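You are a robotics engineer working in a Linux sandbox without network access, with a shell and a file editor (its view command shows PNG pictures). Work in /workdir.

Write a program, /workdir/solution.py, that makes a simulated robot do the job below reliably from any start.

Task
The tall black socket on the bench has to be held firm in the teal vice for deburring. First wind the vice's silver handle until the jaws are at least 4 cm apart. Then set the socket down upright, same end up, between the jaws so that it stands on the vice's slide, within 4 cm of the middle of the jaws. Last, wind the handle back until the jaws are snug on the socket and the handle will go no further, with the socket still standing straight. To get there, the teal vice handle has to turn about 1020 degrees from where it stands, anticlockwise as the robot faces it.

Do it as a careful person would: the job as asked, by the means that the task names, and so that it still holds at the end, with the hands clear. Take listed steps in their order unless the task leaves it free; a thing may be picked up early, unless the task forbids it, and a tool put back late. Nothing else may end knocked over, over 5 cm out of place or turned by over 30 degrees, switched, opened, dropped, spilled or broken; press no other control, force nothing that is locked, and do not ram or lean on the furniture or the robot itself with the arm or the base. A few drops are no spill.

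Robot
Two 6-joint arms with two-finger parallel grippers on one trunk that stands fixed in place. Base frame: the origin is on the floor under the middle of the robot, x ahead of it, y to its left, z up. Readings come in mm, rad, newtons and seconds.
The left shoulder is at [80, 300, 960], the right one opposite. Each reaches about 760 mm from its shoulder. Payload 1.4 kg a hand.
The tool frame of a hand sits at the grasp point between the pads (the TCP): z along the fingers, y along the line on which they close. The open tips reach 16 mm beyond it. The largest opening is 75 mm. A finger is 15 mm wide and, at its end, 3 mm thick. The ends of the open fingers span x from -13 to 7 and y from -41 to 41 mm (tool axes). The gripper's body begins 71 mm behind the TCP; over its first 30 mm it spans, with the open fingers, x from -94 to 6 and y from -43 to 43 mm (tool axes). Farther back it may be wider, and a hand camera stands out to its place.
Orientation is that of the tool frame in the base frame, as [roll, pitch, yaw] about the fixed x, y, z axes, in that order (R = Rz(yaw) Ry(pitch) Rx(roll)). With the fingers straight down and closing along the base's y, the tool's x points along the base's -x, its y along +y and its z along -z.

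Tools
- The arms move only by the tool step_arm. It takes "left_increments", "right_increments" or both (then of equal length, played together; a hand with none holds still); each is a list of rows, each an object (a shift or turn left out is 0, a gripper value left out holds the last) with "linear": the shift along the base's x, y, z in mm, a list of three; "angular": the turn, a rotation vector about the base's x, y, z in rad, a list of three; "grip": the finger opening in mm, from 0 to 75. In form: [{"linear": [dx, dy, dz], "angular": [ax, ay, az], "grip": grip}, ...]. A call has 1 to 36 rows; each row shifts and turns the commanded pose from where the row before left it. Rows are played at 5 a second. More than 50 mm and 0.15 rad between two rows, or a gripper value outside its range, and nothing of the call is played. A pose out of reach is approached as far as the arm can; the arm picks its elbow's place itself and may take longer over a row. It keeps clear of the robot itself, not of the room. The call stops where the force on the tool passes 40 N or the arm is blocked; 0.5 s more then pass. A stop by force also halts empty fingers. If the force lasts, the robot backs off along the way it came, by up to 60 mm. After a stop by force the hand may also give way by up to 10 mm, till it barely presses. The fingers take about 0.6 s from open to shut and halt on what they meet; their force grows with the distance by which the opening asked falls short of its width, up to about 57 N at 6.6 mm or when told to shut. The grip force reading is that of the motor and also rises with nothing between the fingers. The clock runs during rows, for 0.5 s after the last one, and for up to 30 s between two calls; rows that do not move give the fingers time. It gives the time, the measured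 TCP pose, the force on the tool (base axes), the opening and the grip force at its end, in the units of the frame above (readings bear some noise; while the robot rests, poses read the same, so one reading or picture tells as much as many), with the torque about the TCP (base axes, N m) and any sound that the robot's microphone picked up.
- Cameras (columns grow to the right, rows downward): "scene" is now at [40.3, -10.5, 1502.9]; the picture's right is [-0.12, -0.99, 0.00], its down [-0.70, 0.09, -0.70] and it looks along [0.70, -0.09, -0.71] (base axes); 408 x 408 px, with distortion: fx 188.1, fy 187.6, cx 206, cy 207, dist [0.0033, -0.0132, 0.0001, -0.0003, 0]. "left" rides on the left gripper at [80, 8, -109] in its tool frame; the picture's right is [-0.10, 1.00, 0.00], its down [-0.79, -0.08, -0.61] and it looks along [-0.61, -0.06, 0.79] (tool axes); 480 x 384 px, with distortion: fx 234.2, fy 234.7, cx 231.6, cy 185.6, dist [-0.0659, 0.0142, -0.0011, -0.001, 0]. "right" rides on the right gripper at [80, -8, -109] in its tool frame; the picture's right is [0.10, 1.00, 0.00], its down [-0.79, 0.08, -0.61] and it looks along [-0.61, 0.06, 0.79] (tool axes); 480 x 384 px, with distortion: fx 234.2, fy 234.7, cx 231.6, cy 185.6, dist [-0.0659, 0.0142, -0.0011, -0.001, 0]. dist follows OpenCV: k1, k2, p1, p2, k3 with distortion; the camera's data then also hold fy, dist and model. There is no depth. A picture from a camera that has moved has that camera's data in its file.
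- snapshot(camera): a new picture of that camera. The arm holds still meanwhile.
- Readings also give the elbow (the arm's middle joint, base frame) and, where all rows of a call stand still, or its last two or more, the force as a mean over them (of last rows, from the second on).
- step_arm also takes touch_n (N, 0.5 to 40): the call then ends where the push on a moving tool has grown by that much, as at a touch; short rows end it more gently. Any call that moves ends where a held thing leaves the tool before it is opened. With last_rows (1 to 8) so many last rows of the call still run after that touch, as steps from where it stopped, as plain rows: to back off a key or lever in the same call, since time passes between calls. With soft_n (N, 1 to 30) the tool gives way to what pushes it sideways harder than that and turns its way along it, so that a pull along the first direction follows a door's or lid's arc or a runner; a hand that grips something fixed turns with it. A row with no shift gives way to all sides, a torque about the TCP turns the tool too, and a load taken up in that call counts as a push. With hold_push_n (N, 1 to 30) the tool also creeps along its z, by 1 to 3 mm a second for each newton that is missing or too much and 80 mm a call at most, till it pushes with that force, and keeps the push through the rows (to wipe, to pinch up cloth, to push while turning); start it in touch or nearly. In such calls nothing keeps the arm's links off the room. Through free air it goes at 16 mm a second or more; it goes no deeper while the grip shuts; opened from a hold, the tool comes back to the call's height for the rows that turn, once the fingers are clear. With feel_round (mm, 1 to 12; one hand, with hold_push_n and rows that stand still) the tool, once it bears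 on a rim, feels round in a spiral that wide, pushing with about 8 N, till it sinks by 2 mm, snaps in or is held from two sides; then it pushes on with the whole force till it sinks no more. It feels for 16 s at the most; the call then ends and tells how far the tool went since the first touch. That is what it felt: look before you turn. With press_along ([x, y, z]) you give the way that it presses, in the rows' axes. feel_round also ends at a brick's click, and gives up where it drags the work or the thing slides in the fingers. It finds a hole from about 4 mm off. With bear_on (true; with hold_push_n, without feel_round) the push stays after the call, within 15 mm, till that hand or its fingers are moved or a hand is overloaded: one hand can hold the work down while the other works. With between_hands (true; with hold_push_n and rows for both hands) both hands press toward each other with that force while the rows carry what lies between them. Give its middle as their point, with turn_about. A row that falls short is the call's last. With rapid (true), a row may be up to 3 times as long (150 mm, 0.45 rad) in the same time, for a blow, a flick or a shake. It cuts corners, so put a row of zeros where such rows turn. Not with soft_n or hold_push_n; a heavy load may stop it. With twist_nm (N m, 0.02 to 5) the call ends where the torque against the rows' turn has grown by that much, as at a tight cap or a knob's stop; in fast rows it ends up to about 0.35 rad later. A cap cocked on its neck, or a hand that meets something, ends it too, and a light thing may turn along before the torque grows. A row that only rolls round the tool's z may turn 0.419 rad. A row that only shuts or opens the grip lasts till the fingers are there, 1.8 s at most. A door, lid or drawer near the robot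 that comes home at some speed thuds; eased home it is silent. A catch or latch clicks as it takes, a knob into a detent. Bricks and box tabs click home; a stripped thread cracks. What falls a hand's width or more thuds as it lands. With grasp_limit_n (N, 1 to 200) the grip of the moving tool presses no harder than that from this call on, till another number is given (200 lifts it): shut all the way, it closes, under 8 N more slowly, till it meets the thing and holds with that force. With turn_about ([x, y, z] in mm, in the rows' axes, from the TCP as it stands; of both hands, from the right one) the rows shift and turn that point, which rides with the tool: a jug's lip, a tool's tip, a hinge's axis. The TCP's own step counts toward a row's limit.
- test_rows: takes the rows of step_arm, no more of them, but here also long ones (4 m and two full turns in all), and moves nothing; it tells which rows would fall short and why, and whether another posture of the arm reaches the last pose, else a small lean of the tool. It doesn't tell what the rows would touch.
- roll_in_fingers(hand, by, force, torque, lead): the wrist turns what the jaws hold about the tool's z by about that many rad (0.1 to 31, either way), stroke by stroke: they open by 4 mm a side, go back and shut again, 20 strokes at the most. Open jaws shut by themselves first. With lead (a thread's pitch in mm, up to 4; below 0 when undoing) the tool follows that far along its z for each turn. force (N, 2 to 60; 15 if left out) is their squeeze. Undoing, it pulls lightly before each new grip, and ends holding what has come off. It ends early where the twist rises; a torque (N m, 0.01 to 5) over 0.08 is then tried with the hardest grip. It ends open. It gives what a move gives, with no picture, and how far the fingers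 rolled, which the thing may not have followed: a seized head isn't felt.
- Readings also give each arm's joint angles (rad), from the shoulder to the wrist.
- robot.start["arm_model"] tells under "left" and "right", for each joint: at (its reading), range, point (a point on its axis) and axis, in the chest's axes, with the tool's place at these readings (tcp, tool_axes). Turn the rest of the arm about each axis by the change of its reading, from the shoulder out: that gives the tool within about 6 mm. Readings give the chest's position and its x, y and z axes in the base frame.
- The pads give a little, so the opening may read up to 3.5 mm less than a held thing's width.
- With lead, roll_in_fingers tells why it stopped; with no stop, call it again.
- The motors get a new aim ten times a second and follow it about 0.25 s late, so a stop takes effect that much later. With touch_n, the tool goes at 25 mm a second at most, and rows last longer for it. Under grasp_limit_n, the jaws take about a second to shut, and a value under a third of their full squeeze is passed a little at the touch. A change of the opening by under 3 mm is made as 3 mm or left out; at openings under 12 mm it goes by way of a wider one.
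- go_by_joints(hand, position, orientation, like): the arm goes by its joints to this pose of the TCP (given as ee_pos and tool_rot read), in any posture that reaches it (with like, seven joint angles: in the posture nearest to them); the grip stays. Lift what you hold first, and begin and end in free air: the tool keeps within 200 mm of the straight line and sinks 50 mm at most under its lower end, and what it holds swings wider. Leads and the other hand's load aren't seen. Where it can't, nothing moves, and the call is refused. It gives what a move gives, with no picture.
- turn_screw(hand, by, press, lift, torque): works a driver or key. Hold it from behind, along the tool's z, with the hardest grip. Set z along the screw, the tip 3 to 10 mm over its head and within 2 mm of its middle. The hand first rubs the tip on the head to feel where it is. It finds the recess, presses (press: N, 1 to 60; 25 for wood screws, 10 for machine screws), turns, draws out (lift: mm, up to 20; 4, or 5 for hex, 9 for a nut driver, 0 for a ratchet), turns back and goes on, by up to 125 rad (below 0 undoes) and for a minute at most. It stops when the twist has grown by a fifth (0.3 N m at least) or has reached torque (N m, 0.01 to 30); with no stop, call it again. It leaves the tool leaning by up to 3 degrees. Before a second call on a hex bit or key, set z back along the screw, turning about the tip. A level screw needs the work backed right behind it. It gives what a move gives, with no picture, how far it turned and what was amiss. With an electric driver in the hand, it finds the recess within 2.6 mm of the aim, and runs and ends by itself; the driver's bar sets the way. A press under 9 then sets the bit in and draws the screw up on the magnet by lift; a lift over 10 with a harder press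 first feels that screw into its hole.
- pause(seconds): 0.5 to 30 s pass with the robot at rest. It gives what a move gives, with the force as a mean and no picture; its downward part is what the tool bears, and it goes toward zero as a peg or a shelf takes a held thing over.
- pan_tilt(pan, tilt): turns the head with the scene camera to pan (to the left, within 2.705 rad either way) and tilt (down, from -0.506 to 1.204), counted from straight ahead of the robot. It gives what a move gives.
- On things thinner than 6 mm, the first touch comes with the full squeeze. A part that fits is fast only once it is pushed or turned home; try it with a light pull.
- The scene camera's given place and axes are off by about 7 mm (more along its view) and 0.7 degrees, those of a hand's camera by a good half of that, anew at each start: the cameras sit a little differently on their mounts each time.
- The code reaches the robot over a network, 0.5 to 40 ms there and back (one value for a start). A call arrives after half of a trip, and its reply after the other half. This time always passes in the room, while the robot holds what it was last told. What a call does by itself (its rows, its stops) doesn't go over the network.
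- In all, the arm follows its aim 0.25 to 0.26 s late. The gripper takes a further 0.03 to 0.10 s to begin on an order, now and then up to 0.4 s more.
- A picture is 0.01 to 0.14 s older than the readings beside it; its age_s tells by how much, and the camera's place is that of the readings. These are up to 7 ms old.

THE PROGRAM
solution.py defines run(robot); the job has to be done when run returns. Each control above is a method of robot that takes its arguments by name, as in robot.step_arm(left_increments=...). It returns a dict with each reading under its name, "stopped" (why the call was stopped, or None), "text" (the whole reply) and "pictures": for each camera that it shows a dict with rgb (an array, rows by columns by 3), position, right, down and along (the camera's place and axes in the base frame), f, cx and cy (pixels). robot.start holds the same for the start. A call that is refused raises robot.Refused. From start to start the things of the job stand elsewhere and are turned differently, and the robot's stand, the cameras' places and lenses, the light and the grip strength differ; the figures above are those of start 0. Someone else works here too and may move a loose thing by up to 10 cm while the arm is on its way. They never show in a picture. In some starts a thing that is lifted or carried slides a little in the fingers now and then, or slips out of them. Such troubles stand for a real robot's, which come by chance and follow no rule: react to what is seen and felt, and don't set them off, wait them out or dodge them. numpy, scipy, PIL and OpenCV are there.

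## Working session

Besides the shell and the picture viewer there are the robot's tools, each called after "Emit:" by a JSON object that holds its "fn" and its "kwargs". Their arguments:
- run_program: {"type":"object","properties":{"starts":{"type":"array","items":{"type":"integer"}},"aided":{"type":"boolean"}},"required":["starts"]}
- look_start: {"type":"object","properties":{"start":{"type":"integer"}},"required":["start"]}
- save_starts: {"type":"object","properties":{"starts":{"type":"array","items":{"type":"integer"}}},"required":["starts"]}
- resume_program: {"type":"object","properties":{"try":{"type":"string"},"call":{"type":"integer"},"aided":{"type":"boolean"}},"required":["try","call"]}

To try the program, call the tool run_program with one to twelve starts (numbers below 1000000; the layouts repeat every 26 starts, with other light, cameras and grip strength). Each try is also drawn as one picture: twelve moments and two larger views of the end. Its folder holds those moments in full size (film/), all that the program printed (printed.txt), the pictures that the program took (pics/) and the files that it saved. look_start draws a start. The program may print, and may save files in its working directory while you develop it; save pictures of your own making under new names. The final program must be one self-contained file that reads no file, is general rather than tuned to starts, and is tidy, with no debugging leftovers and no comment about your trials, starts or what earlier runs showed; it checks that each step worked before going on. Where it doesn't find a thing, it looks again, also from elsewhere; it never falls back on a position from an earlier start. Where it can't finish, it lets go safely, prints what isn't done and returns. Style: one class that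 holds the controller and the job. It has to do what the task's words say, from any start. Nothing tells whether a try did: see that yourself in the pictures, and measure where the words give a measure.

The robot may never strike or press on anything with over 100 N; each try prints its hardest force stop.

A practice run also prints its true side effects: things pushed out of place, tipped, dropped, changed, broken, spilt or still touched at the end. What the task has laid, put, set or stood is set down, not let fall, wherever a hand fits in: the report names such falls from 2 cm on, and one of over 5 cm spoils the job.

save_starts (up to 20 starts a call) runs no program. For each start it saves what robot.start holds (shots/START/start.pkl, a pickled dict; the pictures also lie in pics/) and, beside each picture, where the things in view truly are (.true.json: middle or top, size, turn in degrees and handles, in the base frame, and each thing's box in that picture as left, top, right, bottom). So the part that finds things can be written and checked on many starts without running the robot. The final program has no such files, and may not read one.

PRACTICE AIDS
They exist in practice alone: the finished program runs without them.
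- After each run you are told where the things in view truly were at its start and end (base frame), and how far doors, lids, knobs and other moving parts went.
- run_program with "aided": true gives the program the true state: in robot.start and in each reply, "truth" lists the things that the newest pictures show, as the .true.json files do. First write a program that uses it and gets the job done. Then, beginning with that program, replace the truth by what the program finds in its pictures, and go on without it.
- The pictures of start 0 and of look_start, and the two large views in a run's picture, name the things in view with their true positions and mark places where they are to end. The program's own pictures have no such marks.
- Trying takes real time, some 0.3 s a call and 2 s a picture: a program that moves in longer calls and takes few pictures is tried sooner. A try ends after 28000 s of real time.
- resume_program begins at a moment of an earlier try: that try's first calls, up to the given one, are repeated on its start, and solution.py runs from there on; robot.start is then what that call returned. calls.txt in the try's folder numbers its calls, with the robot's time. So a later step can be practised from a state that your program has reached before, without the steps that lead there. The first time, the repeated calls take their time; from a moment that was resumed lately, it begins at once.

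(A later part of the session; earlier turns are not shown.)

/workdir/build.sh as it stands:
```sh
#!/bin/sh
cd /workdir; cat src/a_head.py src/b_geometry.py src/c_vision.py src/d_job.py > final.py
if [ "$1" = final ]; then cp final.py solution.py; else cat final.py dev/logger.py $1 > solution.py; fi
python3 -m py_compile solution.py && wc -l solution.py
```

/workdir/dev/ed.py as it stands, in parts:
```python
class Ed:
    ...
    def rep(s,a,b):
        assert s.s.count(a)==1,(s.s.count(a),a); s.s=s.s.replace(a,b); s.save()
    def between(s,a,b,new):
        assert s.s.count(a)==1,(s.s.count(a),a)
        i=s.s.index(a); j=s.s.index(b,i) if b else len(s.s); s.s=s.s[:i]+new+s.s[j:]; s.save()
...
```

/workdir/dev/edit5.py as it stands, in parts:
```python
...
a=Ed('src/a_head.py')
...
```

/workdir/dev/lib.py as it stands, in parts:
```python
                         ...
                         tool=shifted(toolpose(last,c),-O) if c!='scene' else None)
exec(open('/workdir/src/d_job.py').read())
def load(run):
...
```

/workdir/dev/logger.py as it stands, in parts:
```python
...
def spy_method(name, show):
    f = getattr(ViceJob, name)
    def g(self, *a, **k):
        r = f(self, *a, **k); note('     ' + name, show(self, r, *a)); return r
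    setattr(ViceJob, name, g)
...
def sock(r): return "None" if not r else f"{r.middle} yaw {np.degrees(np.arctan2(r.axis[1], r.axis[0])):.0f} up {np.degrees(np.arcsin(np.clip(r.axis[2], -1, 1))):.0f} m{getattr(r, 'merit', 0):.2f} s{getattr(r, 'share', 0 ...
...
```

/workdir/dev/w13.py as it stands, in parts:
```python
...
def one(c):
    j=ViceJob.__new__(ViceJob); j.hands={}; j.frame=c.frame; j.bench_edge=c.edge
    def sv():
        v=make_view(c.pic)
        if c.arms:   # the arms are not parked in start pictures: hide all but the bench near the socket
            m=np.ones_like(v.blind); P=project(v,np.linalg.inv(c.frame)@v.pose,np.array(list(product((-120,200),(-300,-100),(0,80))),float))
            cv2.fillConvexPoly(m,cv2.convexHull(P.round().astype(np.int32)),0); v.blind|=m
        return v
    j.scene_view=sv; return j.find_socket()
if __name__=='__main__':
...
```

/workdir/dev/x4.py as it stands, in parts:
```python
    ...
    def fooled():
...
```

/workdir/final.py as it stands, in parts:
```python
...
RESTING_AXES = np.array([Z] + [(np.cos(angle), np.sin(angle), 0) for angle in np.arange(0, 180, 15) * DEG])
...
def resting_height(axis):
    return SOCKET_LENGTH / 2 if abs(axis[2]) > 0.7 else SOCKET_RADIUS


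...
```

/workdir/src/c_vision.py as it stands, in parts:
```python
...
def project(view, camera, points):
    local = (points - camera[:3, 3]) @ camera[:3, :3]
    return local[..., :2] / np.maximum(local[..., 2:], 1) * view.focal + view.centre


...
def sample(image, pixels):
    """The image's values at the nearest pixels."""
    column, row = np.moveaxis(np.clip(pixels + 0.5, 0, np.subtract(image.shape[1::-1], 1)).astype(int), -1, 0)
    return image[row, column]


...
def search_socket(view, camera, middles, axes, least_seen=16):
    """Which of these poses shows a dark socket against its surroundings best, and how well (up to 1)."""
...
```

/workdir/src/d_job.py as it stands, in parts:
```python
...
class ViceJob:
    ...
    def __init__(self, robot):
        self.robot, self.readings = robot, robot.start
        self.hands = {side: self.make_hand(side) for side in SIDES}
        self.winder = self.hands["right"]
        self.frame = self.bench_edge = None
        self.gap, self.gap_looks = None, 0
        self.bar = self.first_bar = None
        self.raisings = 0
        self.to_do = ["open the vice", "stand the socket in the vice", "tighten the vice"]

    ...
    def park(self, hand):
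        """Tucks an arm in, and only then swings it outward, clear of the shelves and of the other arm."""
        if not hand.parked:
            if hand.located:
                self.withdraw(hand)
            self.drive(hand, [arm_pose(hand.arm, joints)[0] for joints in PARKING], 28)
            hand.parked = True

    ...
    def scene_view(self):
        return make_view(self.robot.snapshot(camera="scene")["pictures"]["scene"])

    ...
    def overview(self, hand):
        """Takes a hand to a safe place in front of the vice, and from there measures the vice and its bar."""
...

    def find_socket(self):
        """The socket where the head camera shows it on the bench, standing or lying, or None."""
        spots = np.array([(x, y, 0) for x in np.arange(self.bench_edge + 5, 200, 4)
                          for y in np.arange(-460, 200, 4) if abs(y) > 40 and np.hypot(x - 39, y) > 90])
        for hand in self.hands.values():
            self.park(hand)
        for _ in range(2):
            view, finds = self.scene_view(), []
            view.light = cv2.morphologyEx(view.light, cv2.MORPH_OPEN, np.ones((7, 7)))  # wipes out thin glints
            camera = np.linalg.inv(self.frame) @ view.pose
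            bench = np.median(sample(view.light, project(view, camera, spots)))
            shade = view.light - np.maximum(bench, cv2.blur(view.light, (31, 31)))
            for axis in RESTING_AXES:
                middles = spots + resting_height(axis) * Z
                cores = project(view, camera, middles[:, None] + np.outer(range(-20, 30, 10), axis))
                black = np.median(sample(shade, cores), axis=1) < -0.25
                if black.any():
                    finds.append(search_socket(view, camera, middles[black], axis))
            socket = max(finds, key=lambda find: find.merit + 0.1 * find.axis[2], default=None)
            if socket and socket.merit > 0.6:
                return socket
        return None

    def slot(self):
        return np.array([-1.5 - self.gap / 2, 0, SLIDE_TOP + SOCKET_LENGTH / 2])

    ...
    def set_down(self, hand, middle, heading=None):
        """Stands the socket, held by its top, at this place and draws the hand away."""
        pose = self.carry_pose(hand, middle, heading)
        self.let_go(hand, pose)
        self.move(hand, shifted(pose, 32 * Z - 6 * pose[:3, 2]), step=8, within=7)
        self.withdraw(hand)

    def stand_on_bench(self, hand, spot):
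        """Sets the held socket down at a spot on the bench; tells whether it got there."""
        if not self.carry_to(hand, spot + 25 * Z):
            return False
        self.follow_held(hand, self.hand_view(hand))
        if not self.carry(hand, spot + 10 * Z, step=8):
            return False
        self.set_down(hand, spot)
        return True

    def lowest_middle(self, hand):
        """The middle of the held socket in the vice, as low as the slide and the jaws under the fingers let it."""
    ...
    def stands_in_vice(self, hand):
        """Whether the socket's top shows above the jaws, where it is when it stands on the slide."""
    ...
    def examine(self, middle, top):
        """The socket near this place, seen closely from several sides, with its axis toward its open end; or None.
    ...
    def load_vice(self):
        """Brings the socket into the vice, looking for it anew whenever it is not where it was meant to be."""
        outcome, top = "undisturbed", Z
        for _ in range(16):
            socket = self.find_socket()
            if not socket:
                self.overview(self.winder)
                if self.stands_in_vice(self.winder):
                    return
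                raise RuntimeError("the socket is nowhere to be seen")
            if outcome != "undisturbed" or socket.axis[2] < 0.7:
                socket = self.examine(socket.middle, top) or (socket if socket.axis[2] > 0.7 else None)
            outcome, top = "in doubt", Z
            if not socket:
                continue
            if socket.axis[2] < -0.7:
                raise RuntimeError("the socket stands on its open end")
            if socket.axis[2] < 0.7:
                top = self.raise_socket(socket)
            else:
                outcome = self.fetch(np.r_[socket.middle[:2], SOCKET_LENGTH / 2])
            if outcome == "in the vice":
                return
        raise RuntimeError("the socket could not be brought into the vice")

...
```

```bash
cd /workdir && export OMP_NUM_THREADS=1 && rm -rf src_v4 && cp -r src src_v4 && cat dev/ed.py && cat dev/logger.py && cat dev/x3.py dev/x4.py
```

```text
class Ed:
    def __init__(s,p): s.p='/workdir/'+p; s.s=open(s.p).read()
    def rep(s,a,b):
        assert s.s.count(a)==1,(s.s.count(a),a); s.s=s.s.replace(a,b); s.save()
    def between(s,a,b,new):
        assert s.s.count(a)==1,(s.s.count(a),a)
        i=s.s.index(a); j=s.s.index(b,i) if b else len(s.s); s.s=s.s[:i]+new+s.s[j:]; s.save()
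    def save(s): open(s.p,'w').write(s.s)


# ---- development logger
import pickle, traceback
np.set_printoptions(precision=1, suppress=True, linewidth=200)
LOG, NOTES = [], []
def note(*a):
    NOTES.append(f"{len(LOG):3d} " + " ".join(f"{x:.2f}" if isinstance(x, float) else str(x) for x in a))
class Spy:
    def __init__(s, robot): s.r = robot; s.start = robot.start; s.Refused = robot.Refused; s.truth = {t['name']: t for t in robot.start.get('truth', [])}; s.job = None; H = s.truth.get('teal vice handle'); s.O = H and np.array([H['pivot'][0] + 110, H['pivot'][1], 840.])
    def __getattr__(s, name):
        def call(**k):
            r = getattr(s.r, name)(**k)
            tag = "/".join(f.name for f in traceback.extract_stack() if hasattr(ViceJob, f.name) and f.name not in ('run', 'play', 'drive'))
            j = s.job; state = None
            if j is not None and j.frame is not None:
                state = pickle.dumps(dict(frame=j.frame, gap=j.gap, bar=j.bar, bench_edge=j.bench_edge, hands=j.hands, first_bar=j.first_bar, gap_looks=j.gap_looks))
            LOG.append((name, tag, k, dict(r), state))
            for t in r.get('truth', []): s.truth[t['name']] = t
            tr = ""
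            if s.truth and 'truth' in r:
                H = s.truth['teal vice handle']; O = s.O; now = {t['name'] for t in r['truth']}
                if 'impact socket' in now: S = s.truth['impact socket']; tr += f" S{np.array(S['centre']) - O} t{S['tilt']}"
                if 'teal vice handle' in now: tr += f" H{H['now']:.0f}"
            if name == 'step_arm' and j is not None and j.frame is not None:
                side = next(iter(k)).split('_')[0]; h = j.hands[side]; j.readings = r
                g = arm_pose(h.arm, h.goal)[0] if hasattr(h, 'goal') else j.read_pose(h); p = j.read_pose(h)
                note(tag, side[0], f"t{r['time_s']:.0f} at{j.tool(h)[:3, 3]} miss{(p - g)[:3, 3]}{np.degrees(turn_between(g, p))} el{r[side + '_joint angles'][3]:.2f} w{r[side + '_grip_width']}" + tr,
                     *([r['stopped']] if r['stopped'] else []), *[l for l in r['text'].split('\n') if 'out of reach' in l or 'sound' in l or 'hear' in l or 'leant' in l or 'left the' in l])
            else: note(tag, name, k, tr)
            return r
        return call
def spy_on(name, show):
    f = globals()[name]
    def g(*a, **k):
        r = f(*a, **k); note('     ' + name, show(r, *a, **k)); return r
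    globals()[name] = g
def spy_method(name, show):
    f = getattr(ViceJob, name)
    def g(self, *a, **k):
        r = f(self, *a, **k); note('     ' + name, show(self, r, *a)); return r
    setattr(ViceJob, name, g)
spy_on('fit_mount', lambda r, v, m, o: f"{(r[0] - m)[:3, 3]} {r[1]:.2f}")
spy_on('fit_vice', lambda r, v, c, g, *a, **k: f"share {r.share:.2f} d{(r.camera - c)[:3, 3]}{np.degrees(turn_between(c, r.camera))} gap {g:.1f}>{r.gap:.1f}")
spy_on('fit_bar', lambda r, *a: f"{r[0] / DEG:.0f} {r[1]:.2f}")
def sock(r): return "None" if not r else f"{r.middle} yaw {np.degrees(np.arctan2(r.axis[1], r.axis[0])):.0f} up {np.degrees(np.arcsin(np.clip(r.axis[2], -1, 1))):.0f} m{getattr(r, 'merit', 0):.2f} s{getattr(r, 'share', 0):.2f}"
spy_on('locate_socket', lambda r, *a, **k: sock(r))
spy_on('trace_socket', lambda r, *a, **k: sock(r))
spy_on('shows_in_jaws', lambda r, *a: f'{r}')
spy_on('top_sign', lambda r, *a, **k: f'{r:.2f}')
spy_method('find_socket', lambda s, r: sock(r))
spy_method('examine', lambda s, r, m, t: sock(r) + f' expected {t}')
spy_method('follow_held', lambda s, r, h, v: f"{h.held.middle} {np.degrees(np.arctan2(-h.held.axis[2], -h.held.axis[0])):.0f}")
spy_method('plan_raising', lambda s, r, m, t, k: f"{r[0].hand.side} ease {r[0].merit:.2f} grasp {r[0].grasp[:3, 3]} lean {np.degrees(np.arcsin(-r[0].grasp[2, 2])):.0f} pitch {np.degrees(np.arcsin(-r[0].take[2, 2])):.0f} put {r[1][:3, 3]} pitch {np.degrees(np.arcsin(-r[1][2, 2])):.0f}")
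spy_method('plan', lambda s, r, m: f"{r[0].side} {r[1] / DEG:.0f} {r[2]}")
def run(robot):
    spy = Spy(robot)
    try:
        spy.job = job = ViceJob(spy); job.run()
    except Exception:
        note(traceback.format_exc()); print(traceback.format_exc())
    finally:
        open('notes.txt', 'w').write("\n".join(NOTES) + "\n"); pickle.dump((dict(robot.start), LOG), open('log.pkl', 'wb'))

def trial(self):
    self.survey(); self.overview(self.winder)
    socket = self.find_socket(); self.overview(self.plan(socket.middle)[0])
    hand, pitch, _ = self.plan(socket.middle)
    rng = np.random.default_rng(int(self.robot.start['pictures']['scene']['rgb'].sum()))
    if self.pick(hand, socket.middle, pitch):
        pose = self.as_read(hand, self.carry_pose(hand, hand.held.source + (5, 70, 100)))
        play = self.play; k = int(rng.integers(1, 3))
        def dropping(hand, rows):
            rows[k]['grip'] = 50.0; return play(hand, rows)
        self.play = dropping; self.drive(hand, [pose], 28); del self.play
    hand.held, hand.load = None, 0.0
    top = Z
    for _ in range(6):
        socket = self.find_socket(); socket = socket and self.examine(socket.middle, top)
        if not socket or abs(socket.axis[2]) > 0.7: break
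        top = self.raise_socket(socket)
    print('RESULT', sock(socket), self.robot.truth['impact socket'].get('tilt'))
ViceJob.run = trial

def trial(self):
    self.survey(); self.overview(self.winder)
    rng = np.random.default_rng(int(self.robot.start['pictures']['scene']['rgb'].sum()))
    real, first = self.find_socket, [True]
    def fooled():
        s = real()
        if first:
            first.pop()
            while True:
                a, r = rng.uniform(0, 2 * np.pi), rng.uniform(25, 100)
                d = r * np.array([np.cos(a), np.sin(a), 0])
                if -55 < d[0] < 50 and d[1] < 70: break
            s.middle = s.middle + d; print('fooled by', d)
        return s
    self.find_socket = fooled
    self.insert = lambda hand: self.stand_on_bench(hand, hand.held.source)
    self.stands_in_vice = lambda hand: True
    try: self.load_vice()
    except RuntimeError as e: print('GAVE UP', e)
    print('RESULT', self.robot.truth['impact socket'].get('tilt'))
ViceJob.run = trial
```

```bash
cd /workdir && export OMP_NUM_THREADS=1 && cat > dev/edit20.py <<'E'
from ed import Ed
e=Ed('src/d_job.py')
e.between('    def find_socket(self):','    def slot(self):','''    def socket_candidates(self):
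        """Where the head camera seems to show the socket on the bench, standing or lying; the likeliest first."""
        spots = np.array([(x, y, 0) for x in np.arange(self.bench_edge + 5, 200, 4)
                          for y in np.arange(-460, 200, 4) if abs(y) > 40 and np.hypot(x - 39, y) > 90])
        for hand in self.hands.values():
            self.park(hand)
        view, finds = self.scene_view(), []
        view.light = cv2.morphologyEx(view.light, cv2.MORPH_OPEN, np.ones((7, 7)))  # wipes out thin glints
        camera = np.linalg.inv(self.frame) @ view.pose
        bench = np.median(sample(view.light, project(view, camera, spots)))
        shade = view.light - np.maximum(bench, cv2.blur(view.light, (31, 31)))
        for axis in RESTING_AXES:
            middles = spots + resting_height(axis) * Z
            cores = project(view, camera, middles[:, None] + np.outer(range(-20, 30, 10), axis))
            black = np.median(sample(shade, cores), axis=1) < -0.15
            if black.any():
                finds.append(search_socket(view, camera, middles[black], axis))
        finds.sort(key=lambda find: -find.merit - 0.1 * find.axis[2])
        return [find for rank, find in enumerate(finds)
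                if find.merit > 0.6 and all(np.linalg.norm(find.middle - other.middle) > 50 for other in finds[:rank])]

    def find_socket(self, top, disturbed):
        """The socket on the bench, or None; a hand's camera looks too, unless it plainly stands undisturbed."""
        candidates = self.socket_candidates()
        if candidates and candidates[0].axis[2] > 0.7:
            return (self.examine(candidates[0].middle, top) if disturbed else None) or candidates[0]
        for place in [candidate.middle for candidate in candidates[:3]] + self.socket_places[-1:]:
            socket = self.examine(place, top)
            if socket:
                return socket
        return None

''')
e.rep('''        self.raisings = 0
''','''        self.socket_places, self.raisings = [], 0
''')
e.rep('''        self.set_down(hand, spot)
        return True
''','''        self.set_down(hand, spot)
        self.socket_places.append(spot)
        return True
''')
e.between('''            socket = self.find_socket()
''','''            if socket.axis[2] < -0.7:''','''            socket = self.find_socket(top, outcome != "undisturbed") or self.find_socket(top, True)
            if not socket:
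                self.overview(self.winder)
                if self.stands_in_vice(self.winder):
                    return
                raise RuntimeError("the socket is nowhere to be seen")
            self.socket_places.append(socket.middle)
            outcome, top = "in doubt", Z
''')
l=Ed('dev/logger.py')
l.rep("spy_method('find_socket', lambda s, r: sock(r))","spy_method('socket_candidates', lambda s, r: ' | '.join(map(sock, r)))")
w=Ed('dev/w13.py'); w.rep("return j.find_socket()","return (j.socket_candidates() or [None])[0]")
x=Ed('dev/x3.py'); x.rep("socket = self.find_socket(); self.overview","socket = self.find_socket(Z, False); self.overview")
x.rep("socket = self.find_socket(); socket = socket and self.examine(socket.middle, top)","socket = self.find_socket(top, True)")
x=Ed('dev/x4.py'); x.rep("def fooled():\n        s = real()","def fooled(*args):\n        s = real(*args)")
E
(cd dev && python3 edit20.py) && grep -n "def load_vice" -A 26 src/d_job.py && time python3 dev/w13.py
```

```text
650:    def load_vice(self):
651-        """Brings the socket into the vice, looking for it anew whenever it is not where it was meant to be."""
652-        outcome, top = "undisturbed", Z
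653-        for _ in range(16):
654-            socket = self.find_socket(top, outcome != "undisturbed") or self.find_socket(top, True)
655-            if not socket:
656-                self.overview(self.winder)
657-                if self.stands_in_vice(self.winder):
658-                    return
659-                raise RuntimeError("the socket is nowhere to be seen")
660-            self.socket_places.append(socket.middle)
661-            outcome, top = "in doubt", Z
662-            if socket.axis[2] < -0.7:
663-                raise RuntimeError("the socket stands on its open end")
664-            if socket.axis[2] < 0.7:
665-                top = self.raise_socket(socket)
666-            else:
667-                outcome = self.fetch(np.r_[socket.middle[:2], SOCKET_LENGTH / 2])
668-            if outcome == "in the vice":
669-                return
670-        raise RuntimeError("the socket could not be brought into the vice")
671-
672-    def close_vice(self):
673-        """Winds the jaws onto the socket until the handle sticks."""
674-        self.overview(self.winder)
675-        for _ in range(3):
676-            stuck = self.wind(self.bar + (self.gap - 2 * SOCKET_RADIUS + 3) / GAP_PER_RAD)
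BAD 021_start0:24 [ -84. -206.   17.] 91 (array([-105., -204.,   38.]), array([0., 0., 1.]), 0.91)
195 bad 1 [0.89 0.94 0.99]
real	0m37.902s
user	1m10.907s
sys	0m0.607s
```

```bash
cd /workdir && ./build.sh
```

```text
1395 solution.py
```

Emit:
{"fn": "run_program", "kwargs": {"starts": [1067,116,114], "aided": true}}

```text
start 1067: the program ran to its end; ended at 436 s after 226 calls; force stops 0; side effects: none; picture: runs/044_start1067/film.png
truly, at the start (base frame, mm): teal vice handle middle [633.0, 70.0, 915.0], turned to 1620.0 degrees (shut 0.0, open 2880.0); impact socket middle [710.0, -150.0, 877.0], turned -90.0 degrees; socket middle [700.0, 251.0, 859.0], turned -90.0 degrees; socket middle [541.0, 622.0, 949.0], turned -101.0 degrees; teal vice jaw middle [722.0, 70.0, 930.0], slid to 27.0 (shut 0.0, open 48.0)
truly, at the end (base frame, mm): teal vice handle middle [628.0, 70.0, 915.0], turned to 1925.9 degrees (shut 0.0, open 2880.0); impact socket middle [725.0, 70.0, 974.0], turned -75.0 degrees; socket middle [541.0, 622.0, 949.0], turned -101.0 degrees
truly, parts that move: teal vice handle turns from 0 (shut) to 2880 (open) degrees: 1620 at the start, 1616.9 to 2792 on the way, 1925.9 at the end; teal vice jaw slides from 0 (shut) to 48 (open) mm: 27 at the start, 26.9 to 46.5 on the way, 32.1 at the end
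The socket stands clamped in the vice.

start 116: the program ran to its end; ended at 388 s after 199 calls; force stops 0; side effects: none; picture: runs/044_start116/film.png
truly, at the start (base frame, mm): teal vice handle middle [583.0, 120.0, 915.0], turned to 1620.0 degrees (shut 0.0, open 2880.0); impact socket middle [660.0, -100.0, 877.0], turned -90.0 degrees; socket middle [650.0, 301.0, 859.0], turned -90.0 degrees; teal vice jaw middle [672.0, 120.0, 930.0], slid to 27.0 (shut 0.0, open 48.0)
truly, at the end (base frame, mm): teal vice handle middle [578.0, 120.0, 915.0], turned to 1925.3 degrees (shut 0.0, open 2880.0); impact socket middle [675.0, 121.0, 974.0], turned -75.0 degrees; socket middle [491.0, 672.0, 949.0], turned -101.0 degrees
truly, parts that move: teal vice handle turns from 0 (shut) to 2880 (open) degrees: 1620 at the start, 1617.5 to 2789.7 on the way, 1925.3 at the end; teal vice jaw slides from 0 (shut) to 48 (open) mm: 27 at the start, 27 to 46.5 on the way, 32.1 at the end
The socket stands clamped in the vice.

start 114: the program ran to its end; ended at 377 s after 195 calls; force stops 0; side effects: none; picture: runs/044_start114/film.png
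truly, at the start (base frame, mm): teal vice handle middle [583.0, 70.0, 915.0], turned to 1620.0 degrees (shut 0.0, open 2880.0); impact socket middle [660.0, -150.0, 877.0], turned -90.0 degrees; socket middle [650.0, 251.0, 859.0], turned -90.0 degrees; teal vice jaw middle [672.0, 70.0, 930.0], slid to 27.0 (shut 0.0, open 48.0)
truly, at the end (base frame, mm): teal vice handle middle [578.0, 70.0, 915.0], turned to 1925.4 degrees (shut 0.0, open 2880.0); impact socket middle [675.0, 67.0, 974.0], turned -75.0 degrees; socket middle [491.0, 622.0, 949.0], turned -101.0 degrees
truly, parts that move: teal vice handle turns from 0 (shut) to 2880 (open) degrees: 1620 at the start, 1616 to 2791.8 on the way, 1925.4 at the end; teal vice jaw slides from 0 (shut) to 48 (open) mm: 27 at the start, 26.9 to 46.5 on the way, 32.1 at the end
The socket stands clamped in the vice.
```

```bash
cd /workdir && export OMP_NUM_THREADS=1 && cat dev/sheet.py; ls runs/026_start116/pics | grep png | tr '\n' ' '
```

```text
import sys,glob,os
from PIL import Image, ImageDraw
run,a,b=sys.argv[1],int(sys.argv[2]),int(sys.argv[3]); cols=int(sys.argv[4]) if len(sys.argv)>4 else 4
ps=[p for p in sorted(glob.glob(f'runs/{run}/pics/*.png')) if a<=int(os.path.basename(p)[:3])<=b]
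size=(1280//cols,1024//cols); rows=(len(ps)+cols-1)//cols
S=Image.new('RGB',(cols*size[0],rows*size[1]))
for i,p in enumerate(ps):
    im=Image.open(p).convert('RGB').rotate(0 if 'scene' in p else 180).resize(size).point(lambda v:int(255*(v/255)**0.8))
    ImageDraw.Draw(im).text((4,4),os.path.basename(p),fill=(255,255,0)); S.paste(im,((i%cols)*size[0],(i//cols)*size[1]))
S.save('m1.png')
000_left.png 000_right.png 000_scene.png 004_right.png 008_right.png 022_right.png 036_right.png 050_right.png 064_right.png 078_right.png 092_right.png 104_right.png 107_scene.png 109_left.png 111_left.png 114_left.png 116_left.png 125_scene.png 127_right.png 129_right.png 133_right.png 137_right.png 139_right.png 152_scene.png 154_right.png 156_right.png 159_right.png 163_right.png 165_right.png 178_scene.png 180_right.png 182_right.png 185_right.png 190_left.png 192_left.png 194_left.png 196_left.png 203_left.png 205_left.png 207_left.png 209_left.png 211_left.png 220_left.png 224_right.png 228_right.png 239_right.png 251_right.png 262_right.png 274_right.png 291_right.png 312_right.png 
```

```bash
cd /workdir && export OMP_NUM_THREADS=1 && python3 dev/sheet.py 026_start116 107 196 6
```

```text
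(no output)
```

View /workdir/m1.png

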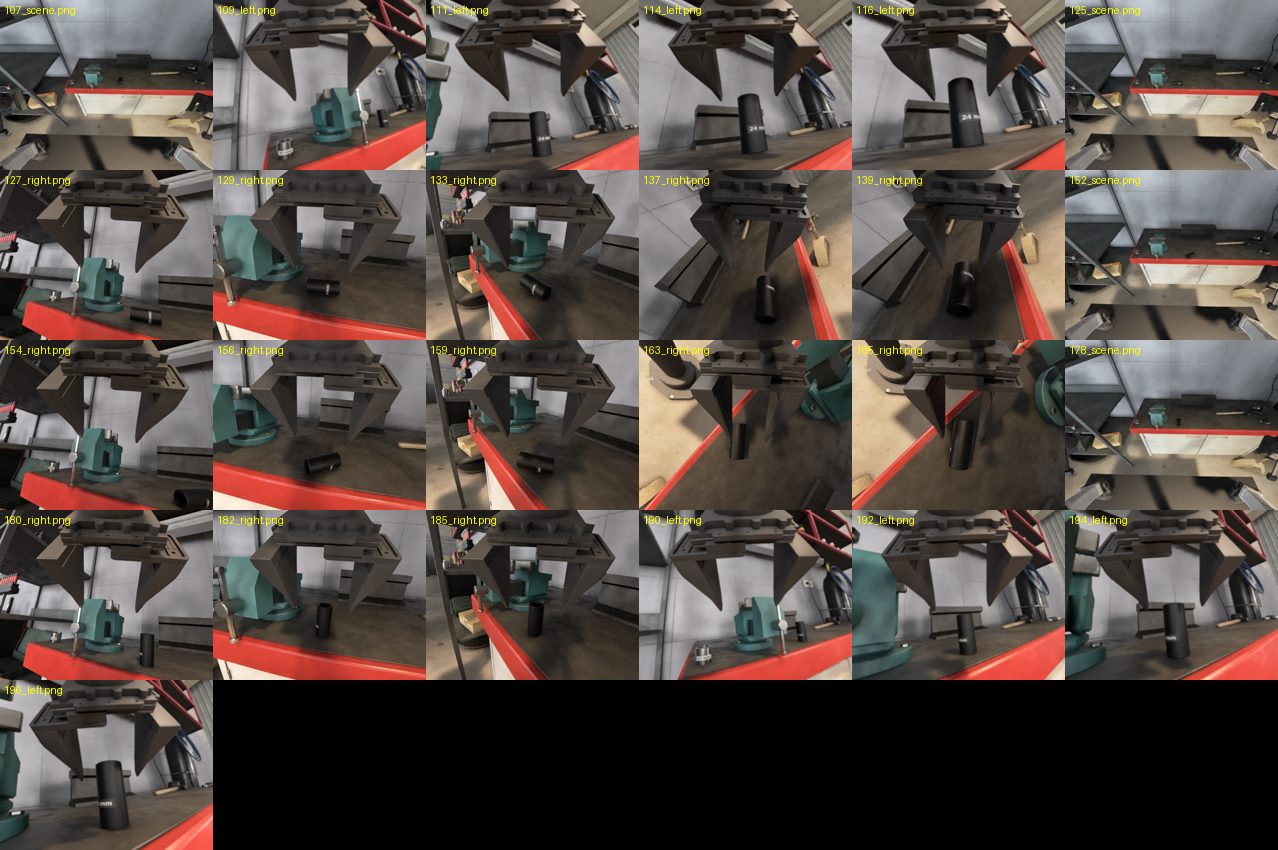

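```bash
cd /workdir && ./build.sh final && awk 'length>120{print FILENAME": "FNR": "length}' solution.py; python3 -m pyflakes solution.py 2>&1 | head; python3 - <<'E'
import ast,re
s=open('/workdir/solution.py').read(); t=ast.parse(s)
names=[]
for n in ast.walk(t):
    if isinstance(n,ast.FunctionDef): names.append(n.name)
for n in t.body:
    if isinstance(n,ast.Assign):
        names+= [m.id for tg in n.targets for m in ast.walk(tg) if isinstance(m,ast.Name)]
    if isinstance(n,(ast.Import,ast.ImportFrom)): names+=[a.asname or a.name for a in n.names]
print('unused',[n for n in names if len(re.findall(r'\b'+n+r'\b',s))<2])
print('open/print',re.findall(r'.*\b(?:open\(|print\(|truth|pickle).*',s))
print([l.strip() for l in s.split('\n') if '#' in l])
E
cat src/b_geometry.py
```

```text
1332 solution.py
python3.13: No module named pyflakes
unused ['__init__']
open/print ['            print(f"Stopped because {trouble}. Not done: {\'; \'.join(self.to_do)}.")', '            print("The socket stands clamped in the vice.")']
['# The vice and the socket.', '# The arms: the six joints that move, their lag from friction (rad) and their give (rad per N m).', '# Working the handle and gripping the socket.', '# A finger as its camera sees it, in the tool frame, with y counted from the pad.', "# Pixels by which a dark thing's outline lies inside its true one.", '# ---------------------------------------------------------------- geometry', '# ---------------------------------------------------------------- pictures', '# ---------------------------------------------------------------- the job', '# ------------------------------------------------------------ readings and motion', '# ------------------------------------------------------------ looking', '# ------------------------------------------------------------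 the handle', '# ------------------------------------------------------------ the socket', 'view.light = cv2.morphologyEx(view.light, cv2.MORPH_OPEN, np.ones((7, 7)))  # wipes out thin glints', '# ------------------------------------------------------------ a socket that has fallen over', '# ------------------------------------------------------------ the steps']


# ---------------------------------------------------------------- geometry

def turn(vector):
    return cv2.Rodrigues(np.asarray(vector, float))[0]


def turn_between(first, second):
    """The rotation vector that takes the orientation of one pose to that of another."""
    return Rotation.from_matrix(second[:3, :3] @ first[:3, :3].T).as_rotvec()


def make_pose(position, axes):
    pose = np.eye(4)
    pose[:3, :3], pose[:3, 3] = axes, position
    return pose


def shifted(pose, shift, rotation=(0, 0, 0)):
    return make_pose(pose[:3, 3] + shift, turn(rotation) @ pose[:3, :3])


def apply(pose, points):
    return np.asarray(points, float) @ pose[:3, :3].T + pose[:3, 3]


def unit(vectors):
    return vectors / (np.linalg.norm(vectors, axis=-1, keepdims=True) + 1e-12)


def hand_axes(heading, pitch, roll=0.0):
    """Tool axes for fingers that point along a heading, pitched down, with the camera below."""
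    return turn(Z * heading) @ turn(Y * pitch) @ turn(X * roll) @ np.array([-Z, Y, X]).T


def solid(kind, corners, moves=False):
    """A convex solid: its bounding planes, its edges and the normals beside each edge."""
    corners = np.array(corners, float)
    hull = ConvexHull(corners)
    planes = hull.equations
    edges = np.array([(*np.delete(hull.simplices[face], k), face, other)
                      for face, others in enumerate(hull.neighbors) for k, other in enumerate(others)
                      if other > face and planes[face, :3] @ planes[other, :3] < 0.9999])
    distinct = np.unique(planes.round(3), axis=0, return_index=True)[1]
    return Record(kind=kind, moves=moves, planes=planes[distinct],
                  edges=corners[edges[:, :2]], normals=planes[edges[:, 2:], :3])


def prism(profile, half_width):
    return np.array([(x, y, z) for x, z in profile for y in (-half_width, half_width)])


def block(x0, x1, half_width, z0, z1):
    return prism(product((x0, x1), (z0, z1)), half_width)


def rod(start, end, radius, across, sides=16):
    angles = np.arange(sides) * 2 * np.pi / sides
    other = np.cross(unit(np.subtract(end, start)), across)
    ring = radius * (np.outer(np.cos(angles), across) + np.outer(np.sin(angles), other))
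    return np.vstack([ring + start, ring + end])


def bar_direction(angle):
    """Along the handle's bar; the angle grows clockwise, from 0 with the bar upright."""
    return turn(X * angle) @ -Z


def vice_solids(gap, angle=None, bench_edge=None):
    """The vice, with the handle's bar and the bench where these are known."""
    hub = Z * SCREW_HEIGHT
    moving = [("teal", prism([(-60, 48), (-60, 109.6), (-30.4, JAW_TOP), (-8.2, JAW_TOP), (-8.2, 48)], 40)),
              ("steel", block(-8.2, 0, JAW_HALF_WIDTH, 135, JAW_TOP)),
              ("handle", rod(hub - 95 * X, hub - 60 * X, 14, Z))]
    if angle is not None:
        half = 69 * bar_direction(angle)
        moving.append(("handle", rod(hub + BAR_X * X - half, hub + BAR_X * X + half, 6, X, 8)))
    fixed = [("dark", block(-8.2 - gap, 12, 21, 47.3, SLIDE_TOP - 0.5)),
             ("steel", block(1.2, 7.6, JAW_HALF_WIDTH, 135, JAW_TOP)),
             ("teal", prism([(7.6, 44), (7.6, 160), (35, 158), (57.7, 126), (57.7, 44)], 44.8)),
             ("teal", block(9, 113.5, 44.8, 44, 126)),
             ("teal", block(57.7, 128.5, 44.8, 99, 126)),
             ("teal", block(-8.4, 122, 39, 24.5, 38)),
             ("teal", rod((39.2, 0, 0), (39.2, 0, 18), 74.5, X))]
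    if bench_edge is not None:
        fixed.append(("bench", block(bench_edge, 600, 1000, -400, -0.5)))
    return ([solid(kind, corners - gap * X, True) for kind, corners in moving]
            + [solid(kind, corners) for kind, corners in fixed])


def ray_depths(solids, eye, rays):
    """For each solid and each ray, how many of the ray's lengths it takes to meet the solid."""
    depths = []
    for body in solids:
        slope = rays @ body.planes[:, :3].T + 1e-12
        meet = -(body.planes[:, :3] @ eye + body.planes[:, 3]) / slope
        enter = np.where(slope < 0, meet, -np.inf).max(-1)
        leave = np.where(slope > 0, meet, np.inf).min(-1)
        depths.append(np.where((enter < leave) & (enter > 0), enter, np.inf))
    return np.array(depths)


def clearance(solids, points):
    return min((points @ body.planes[:, :3].T + body.planes[:, 3]).max(-1).min() for body in solids)


def socket_outline(middles, axes, eye, shift=0.0):
    """Points round the outline of sockets as seen from the eye: two flanks, two ends, 8 points each."""
    middles, axes = middles[..., None, :], axes[..., None, :]
    height = ((eye - middles) * axes).sum(-1, keepdims=True)
    level = eye - middles - height * axes
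    toward, aside = unit(level), unit(np.cross(axes, level))
    graze = np.arccos(np.clip(SOCKET_RADIUS / np.linalg.norm(level, axis=-1, keepdims=True), 0, 1))
    steps = np.linspace(-0.85, 0.85, 8)[:, None] + shift
    half = SOCKET_LENGTH / 2
    pieces = []
    for sign in (1, -1):
        arc = np.where(sign * height > half, np.pi + steps * (np.pi - graze), -steps * graze) * sign
        for angle, along in ((sign * graze, sign * steps * half), (arc, sign * half)):
            pieces.append(middles + along * axes + SOCKET_RADIUS * (np.cos(angle) * toward + np.sin(angle) * aside))
    return np.concatenate(pieces, axis=-2)


def resting_height(axis):
    return SOCKET_LENGTH / 2 if abs(axis[2]) > 0.7 else SOCKET_RADIUS


def socket_frame(middle, axis, toward):
    """A frame in the socket's middle, with z along its axis and x as near to toward as can be."""
    across = unit(np.cross(axis, toward))
    return make_pose(middle, np.array([np.cross(across, axis), across, axis]).T)


def lying_holds(middle, axis, grasp):
    """The tool's poses for a grasp, given in the socket's frame, on a lying socket, each with its risk.

    A slanted hand reaches farther, but its lower finger may meet the bench and roll the socket away.
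    """
    return [(socket_frame(middle, axis, turn(axis * slant * DEG) @ -Z) @ grasp, abs(slant / 48) ** 3)
            for slant in (0, 18, -18, 28, -28, 38, -38)]


def way_down(pose):
    """The poses by which a hand comes from high over the bench down to this one."""
    near = shifted(pose, -35 * pose[:3, 2])
    return [shifted(near, 100 * Z), near, pose]


def from_front(pose):
    """The pose, straight in front of this one, that is clear of the vice and the bench."""
    return shifted(pose, X * min(CLEAR_X - pose[0, 3], 0))


def about_roll_axis(pose, shift, rotation):
    """A tool pose, turned about the wrist's roll axis where that passes the pads, and shifted."""
    axes = turn(rotation) @ pose[:3, :3]
    return make_pose(apply(pose, ROLL_AXIS) + shift - axes @ ROLL_AXIS, axes)


def pose_gap(first, second):
    """The shift and rotation with which about_roll_axis takes one tool pose to another."""
    return apply(second, ROLL_AXIS) - apply(first, ROLL_AXIS), turn_between(first, second)


def poses_between(first, second, step, angle, least=1):
    shift, rotation = pose_gap(first, second)
    count = int(max(np.linalg.norm(shift) // step + 1, np.linalg.norm(rotation) // angle + 1, least))
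    return [about_roll_axis(first, shift * part, rotation * part) for part in np.arange(1, count + 1) / count]


def arm_pose(arm, joints):
    """The tool's pose at these joint angles, and its Jacobian."""
    link, axes, points = np.eye(4), [], []
    for axis, point, angle in zip(arm.axes, arm.points, joints - arm.rest):
        axes.append(link[:3, :3] @ axis)
        points.append(apply(link, point))
        rotation = turn(axis * angle)
        link = link @ make_pose(point - rotation @ point, rotation)
    pose = link @ arm.tool
    return pose, np.c_[np.cross(axes, pose[:3, 3] - np.array(points)), axes].T


def arm_joints(arm, pose, joints):
    """The joint angles near these that come closest to a pose, and by how many mm they miss it."""
    scale = np.array([1, 1, 1, 200, 200, 200.0])
    low, high = arm.limits.T + ((0.05,), (-0.05,))
    low[2] = 0.2
    joints = np.clip(joints, low, high)
    for _ in range(40):
        reached, jacobian = arm_pose(arm, joints)
        miss = np.r_[pose[:3, 3] - reached[:3, 3], turn_between(reached, pose)] * scale
        slopes = jacobian.T * scale
        pull = slopes @ miss
        slopes[((joints <= low) & (pull < 0)) | ((joints >= high) & (pull > 0))] = 0
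        change = np.linalg.solve(slopes @ slopes.T + 50 * np.eye(6), slopes @ miss)
        if np.abs(change).max() < 1e-4:
            break
        joints = np.clip(joints + change * min(1, 0.4 / np.abs(change).max()), low, high)
    return joints, np.linalg.norm(miss)


def finger_points(opening):
    """Points on the fingers' edges at the camera's side, which hang lowest."""
    edge = np.array([np.interp(np.arange(-44, 17, 2), FINGER[:7, 2], FINGER[:7, k]) for k in range(3)]).T
    edge = np.vstack([edge * (1, part, 1) for part in (0, 0.5, 1)]) + Y * opening / 2
    return np.vstack([edge, edge * (1, -1, 1)])


def body_points(side):
    """Points on the gripper's body, the wrist and the camera."""
    body = product(range(-94, 7, 20), (-43, -22, 0, 22, 43), (-71, -101, -130))
    wrist = product((-80, -44, -8), (-36, 0, 36), range(-160, -251, -30))
    camera = np.array(list(product((-13, 13), repeat=3))) + (80, 8 * side, -109)
    return np.vstack([*body, *wrist, (30, 0, -115), (55, 0, -112), camera])
```

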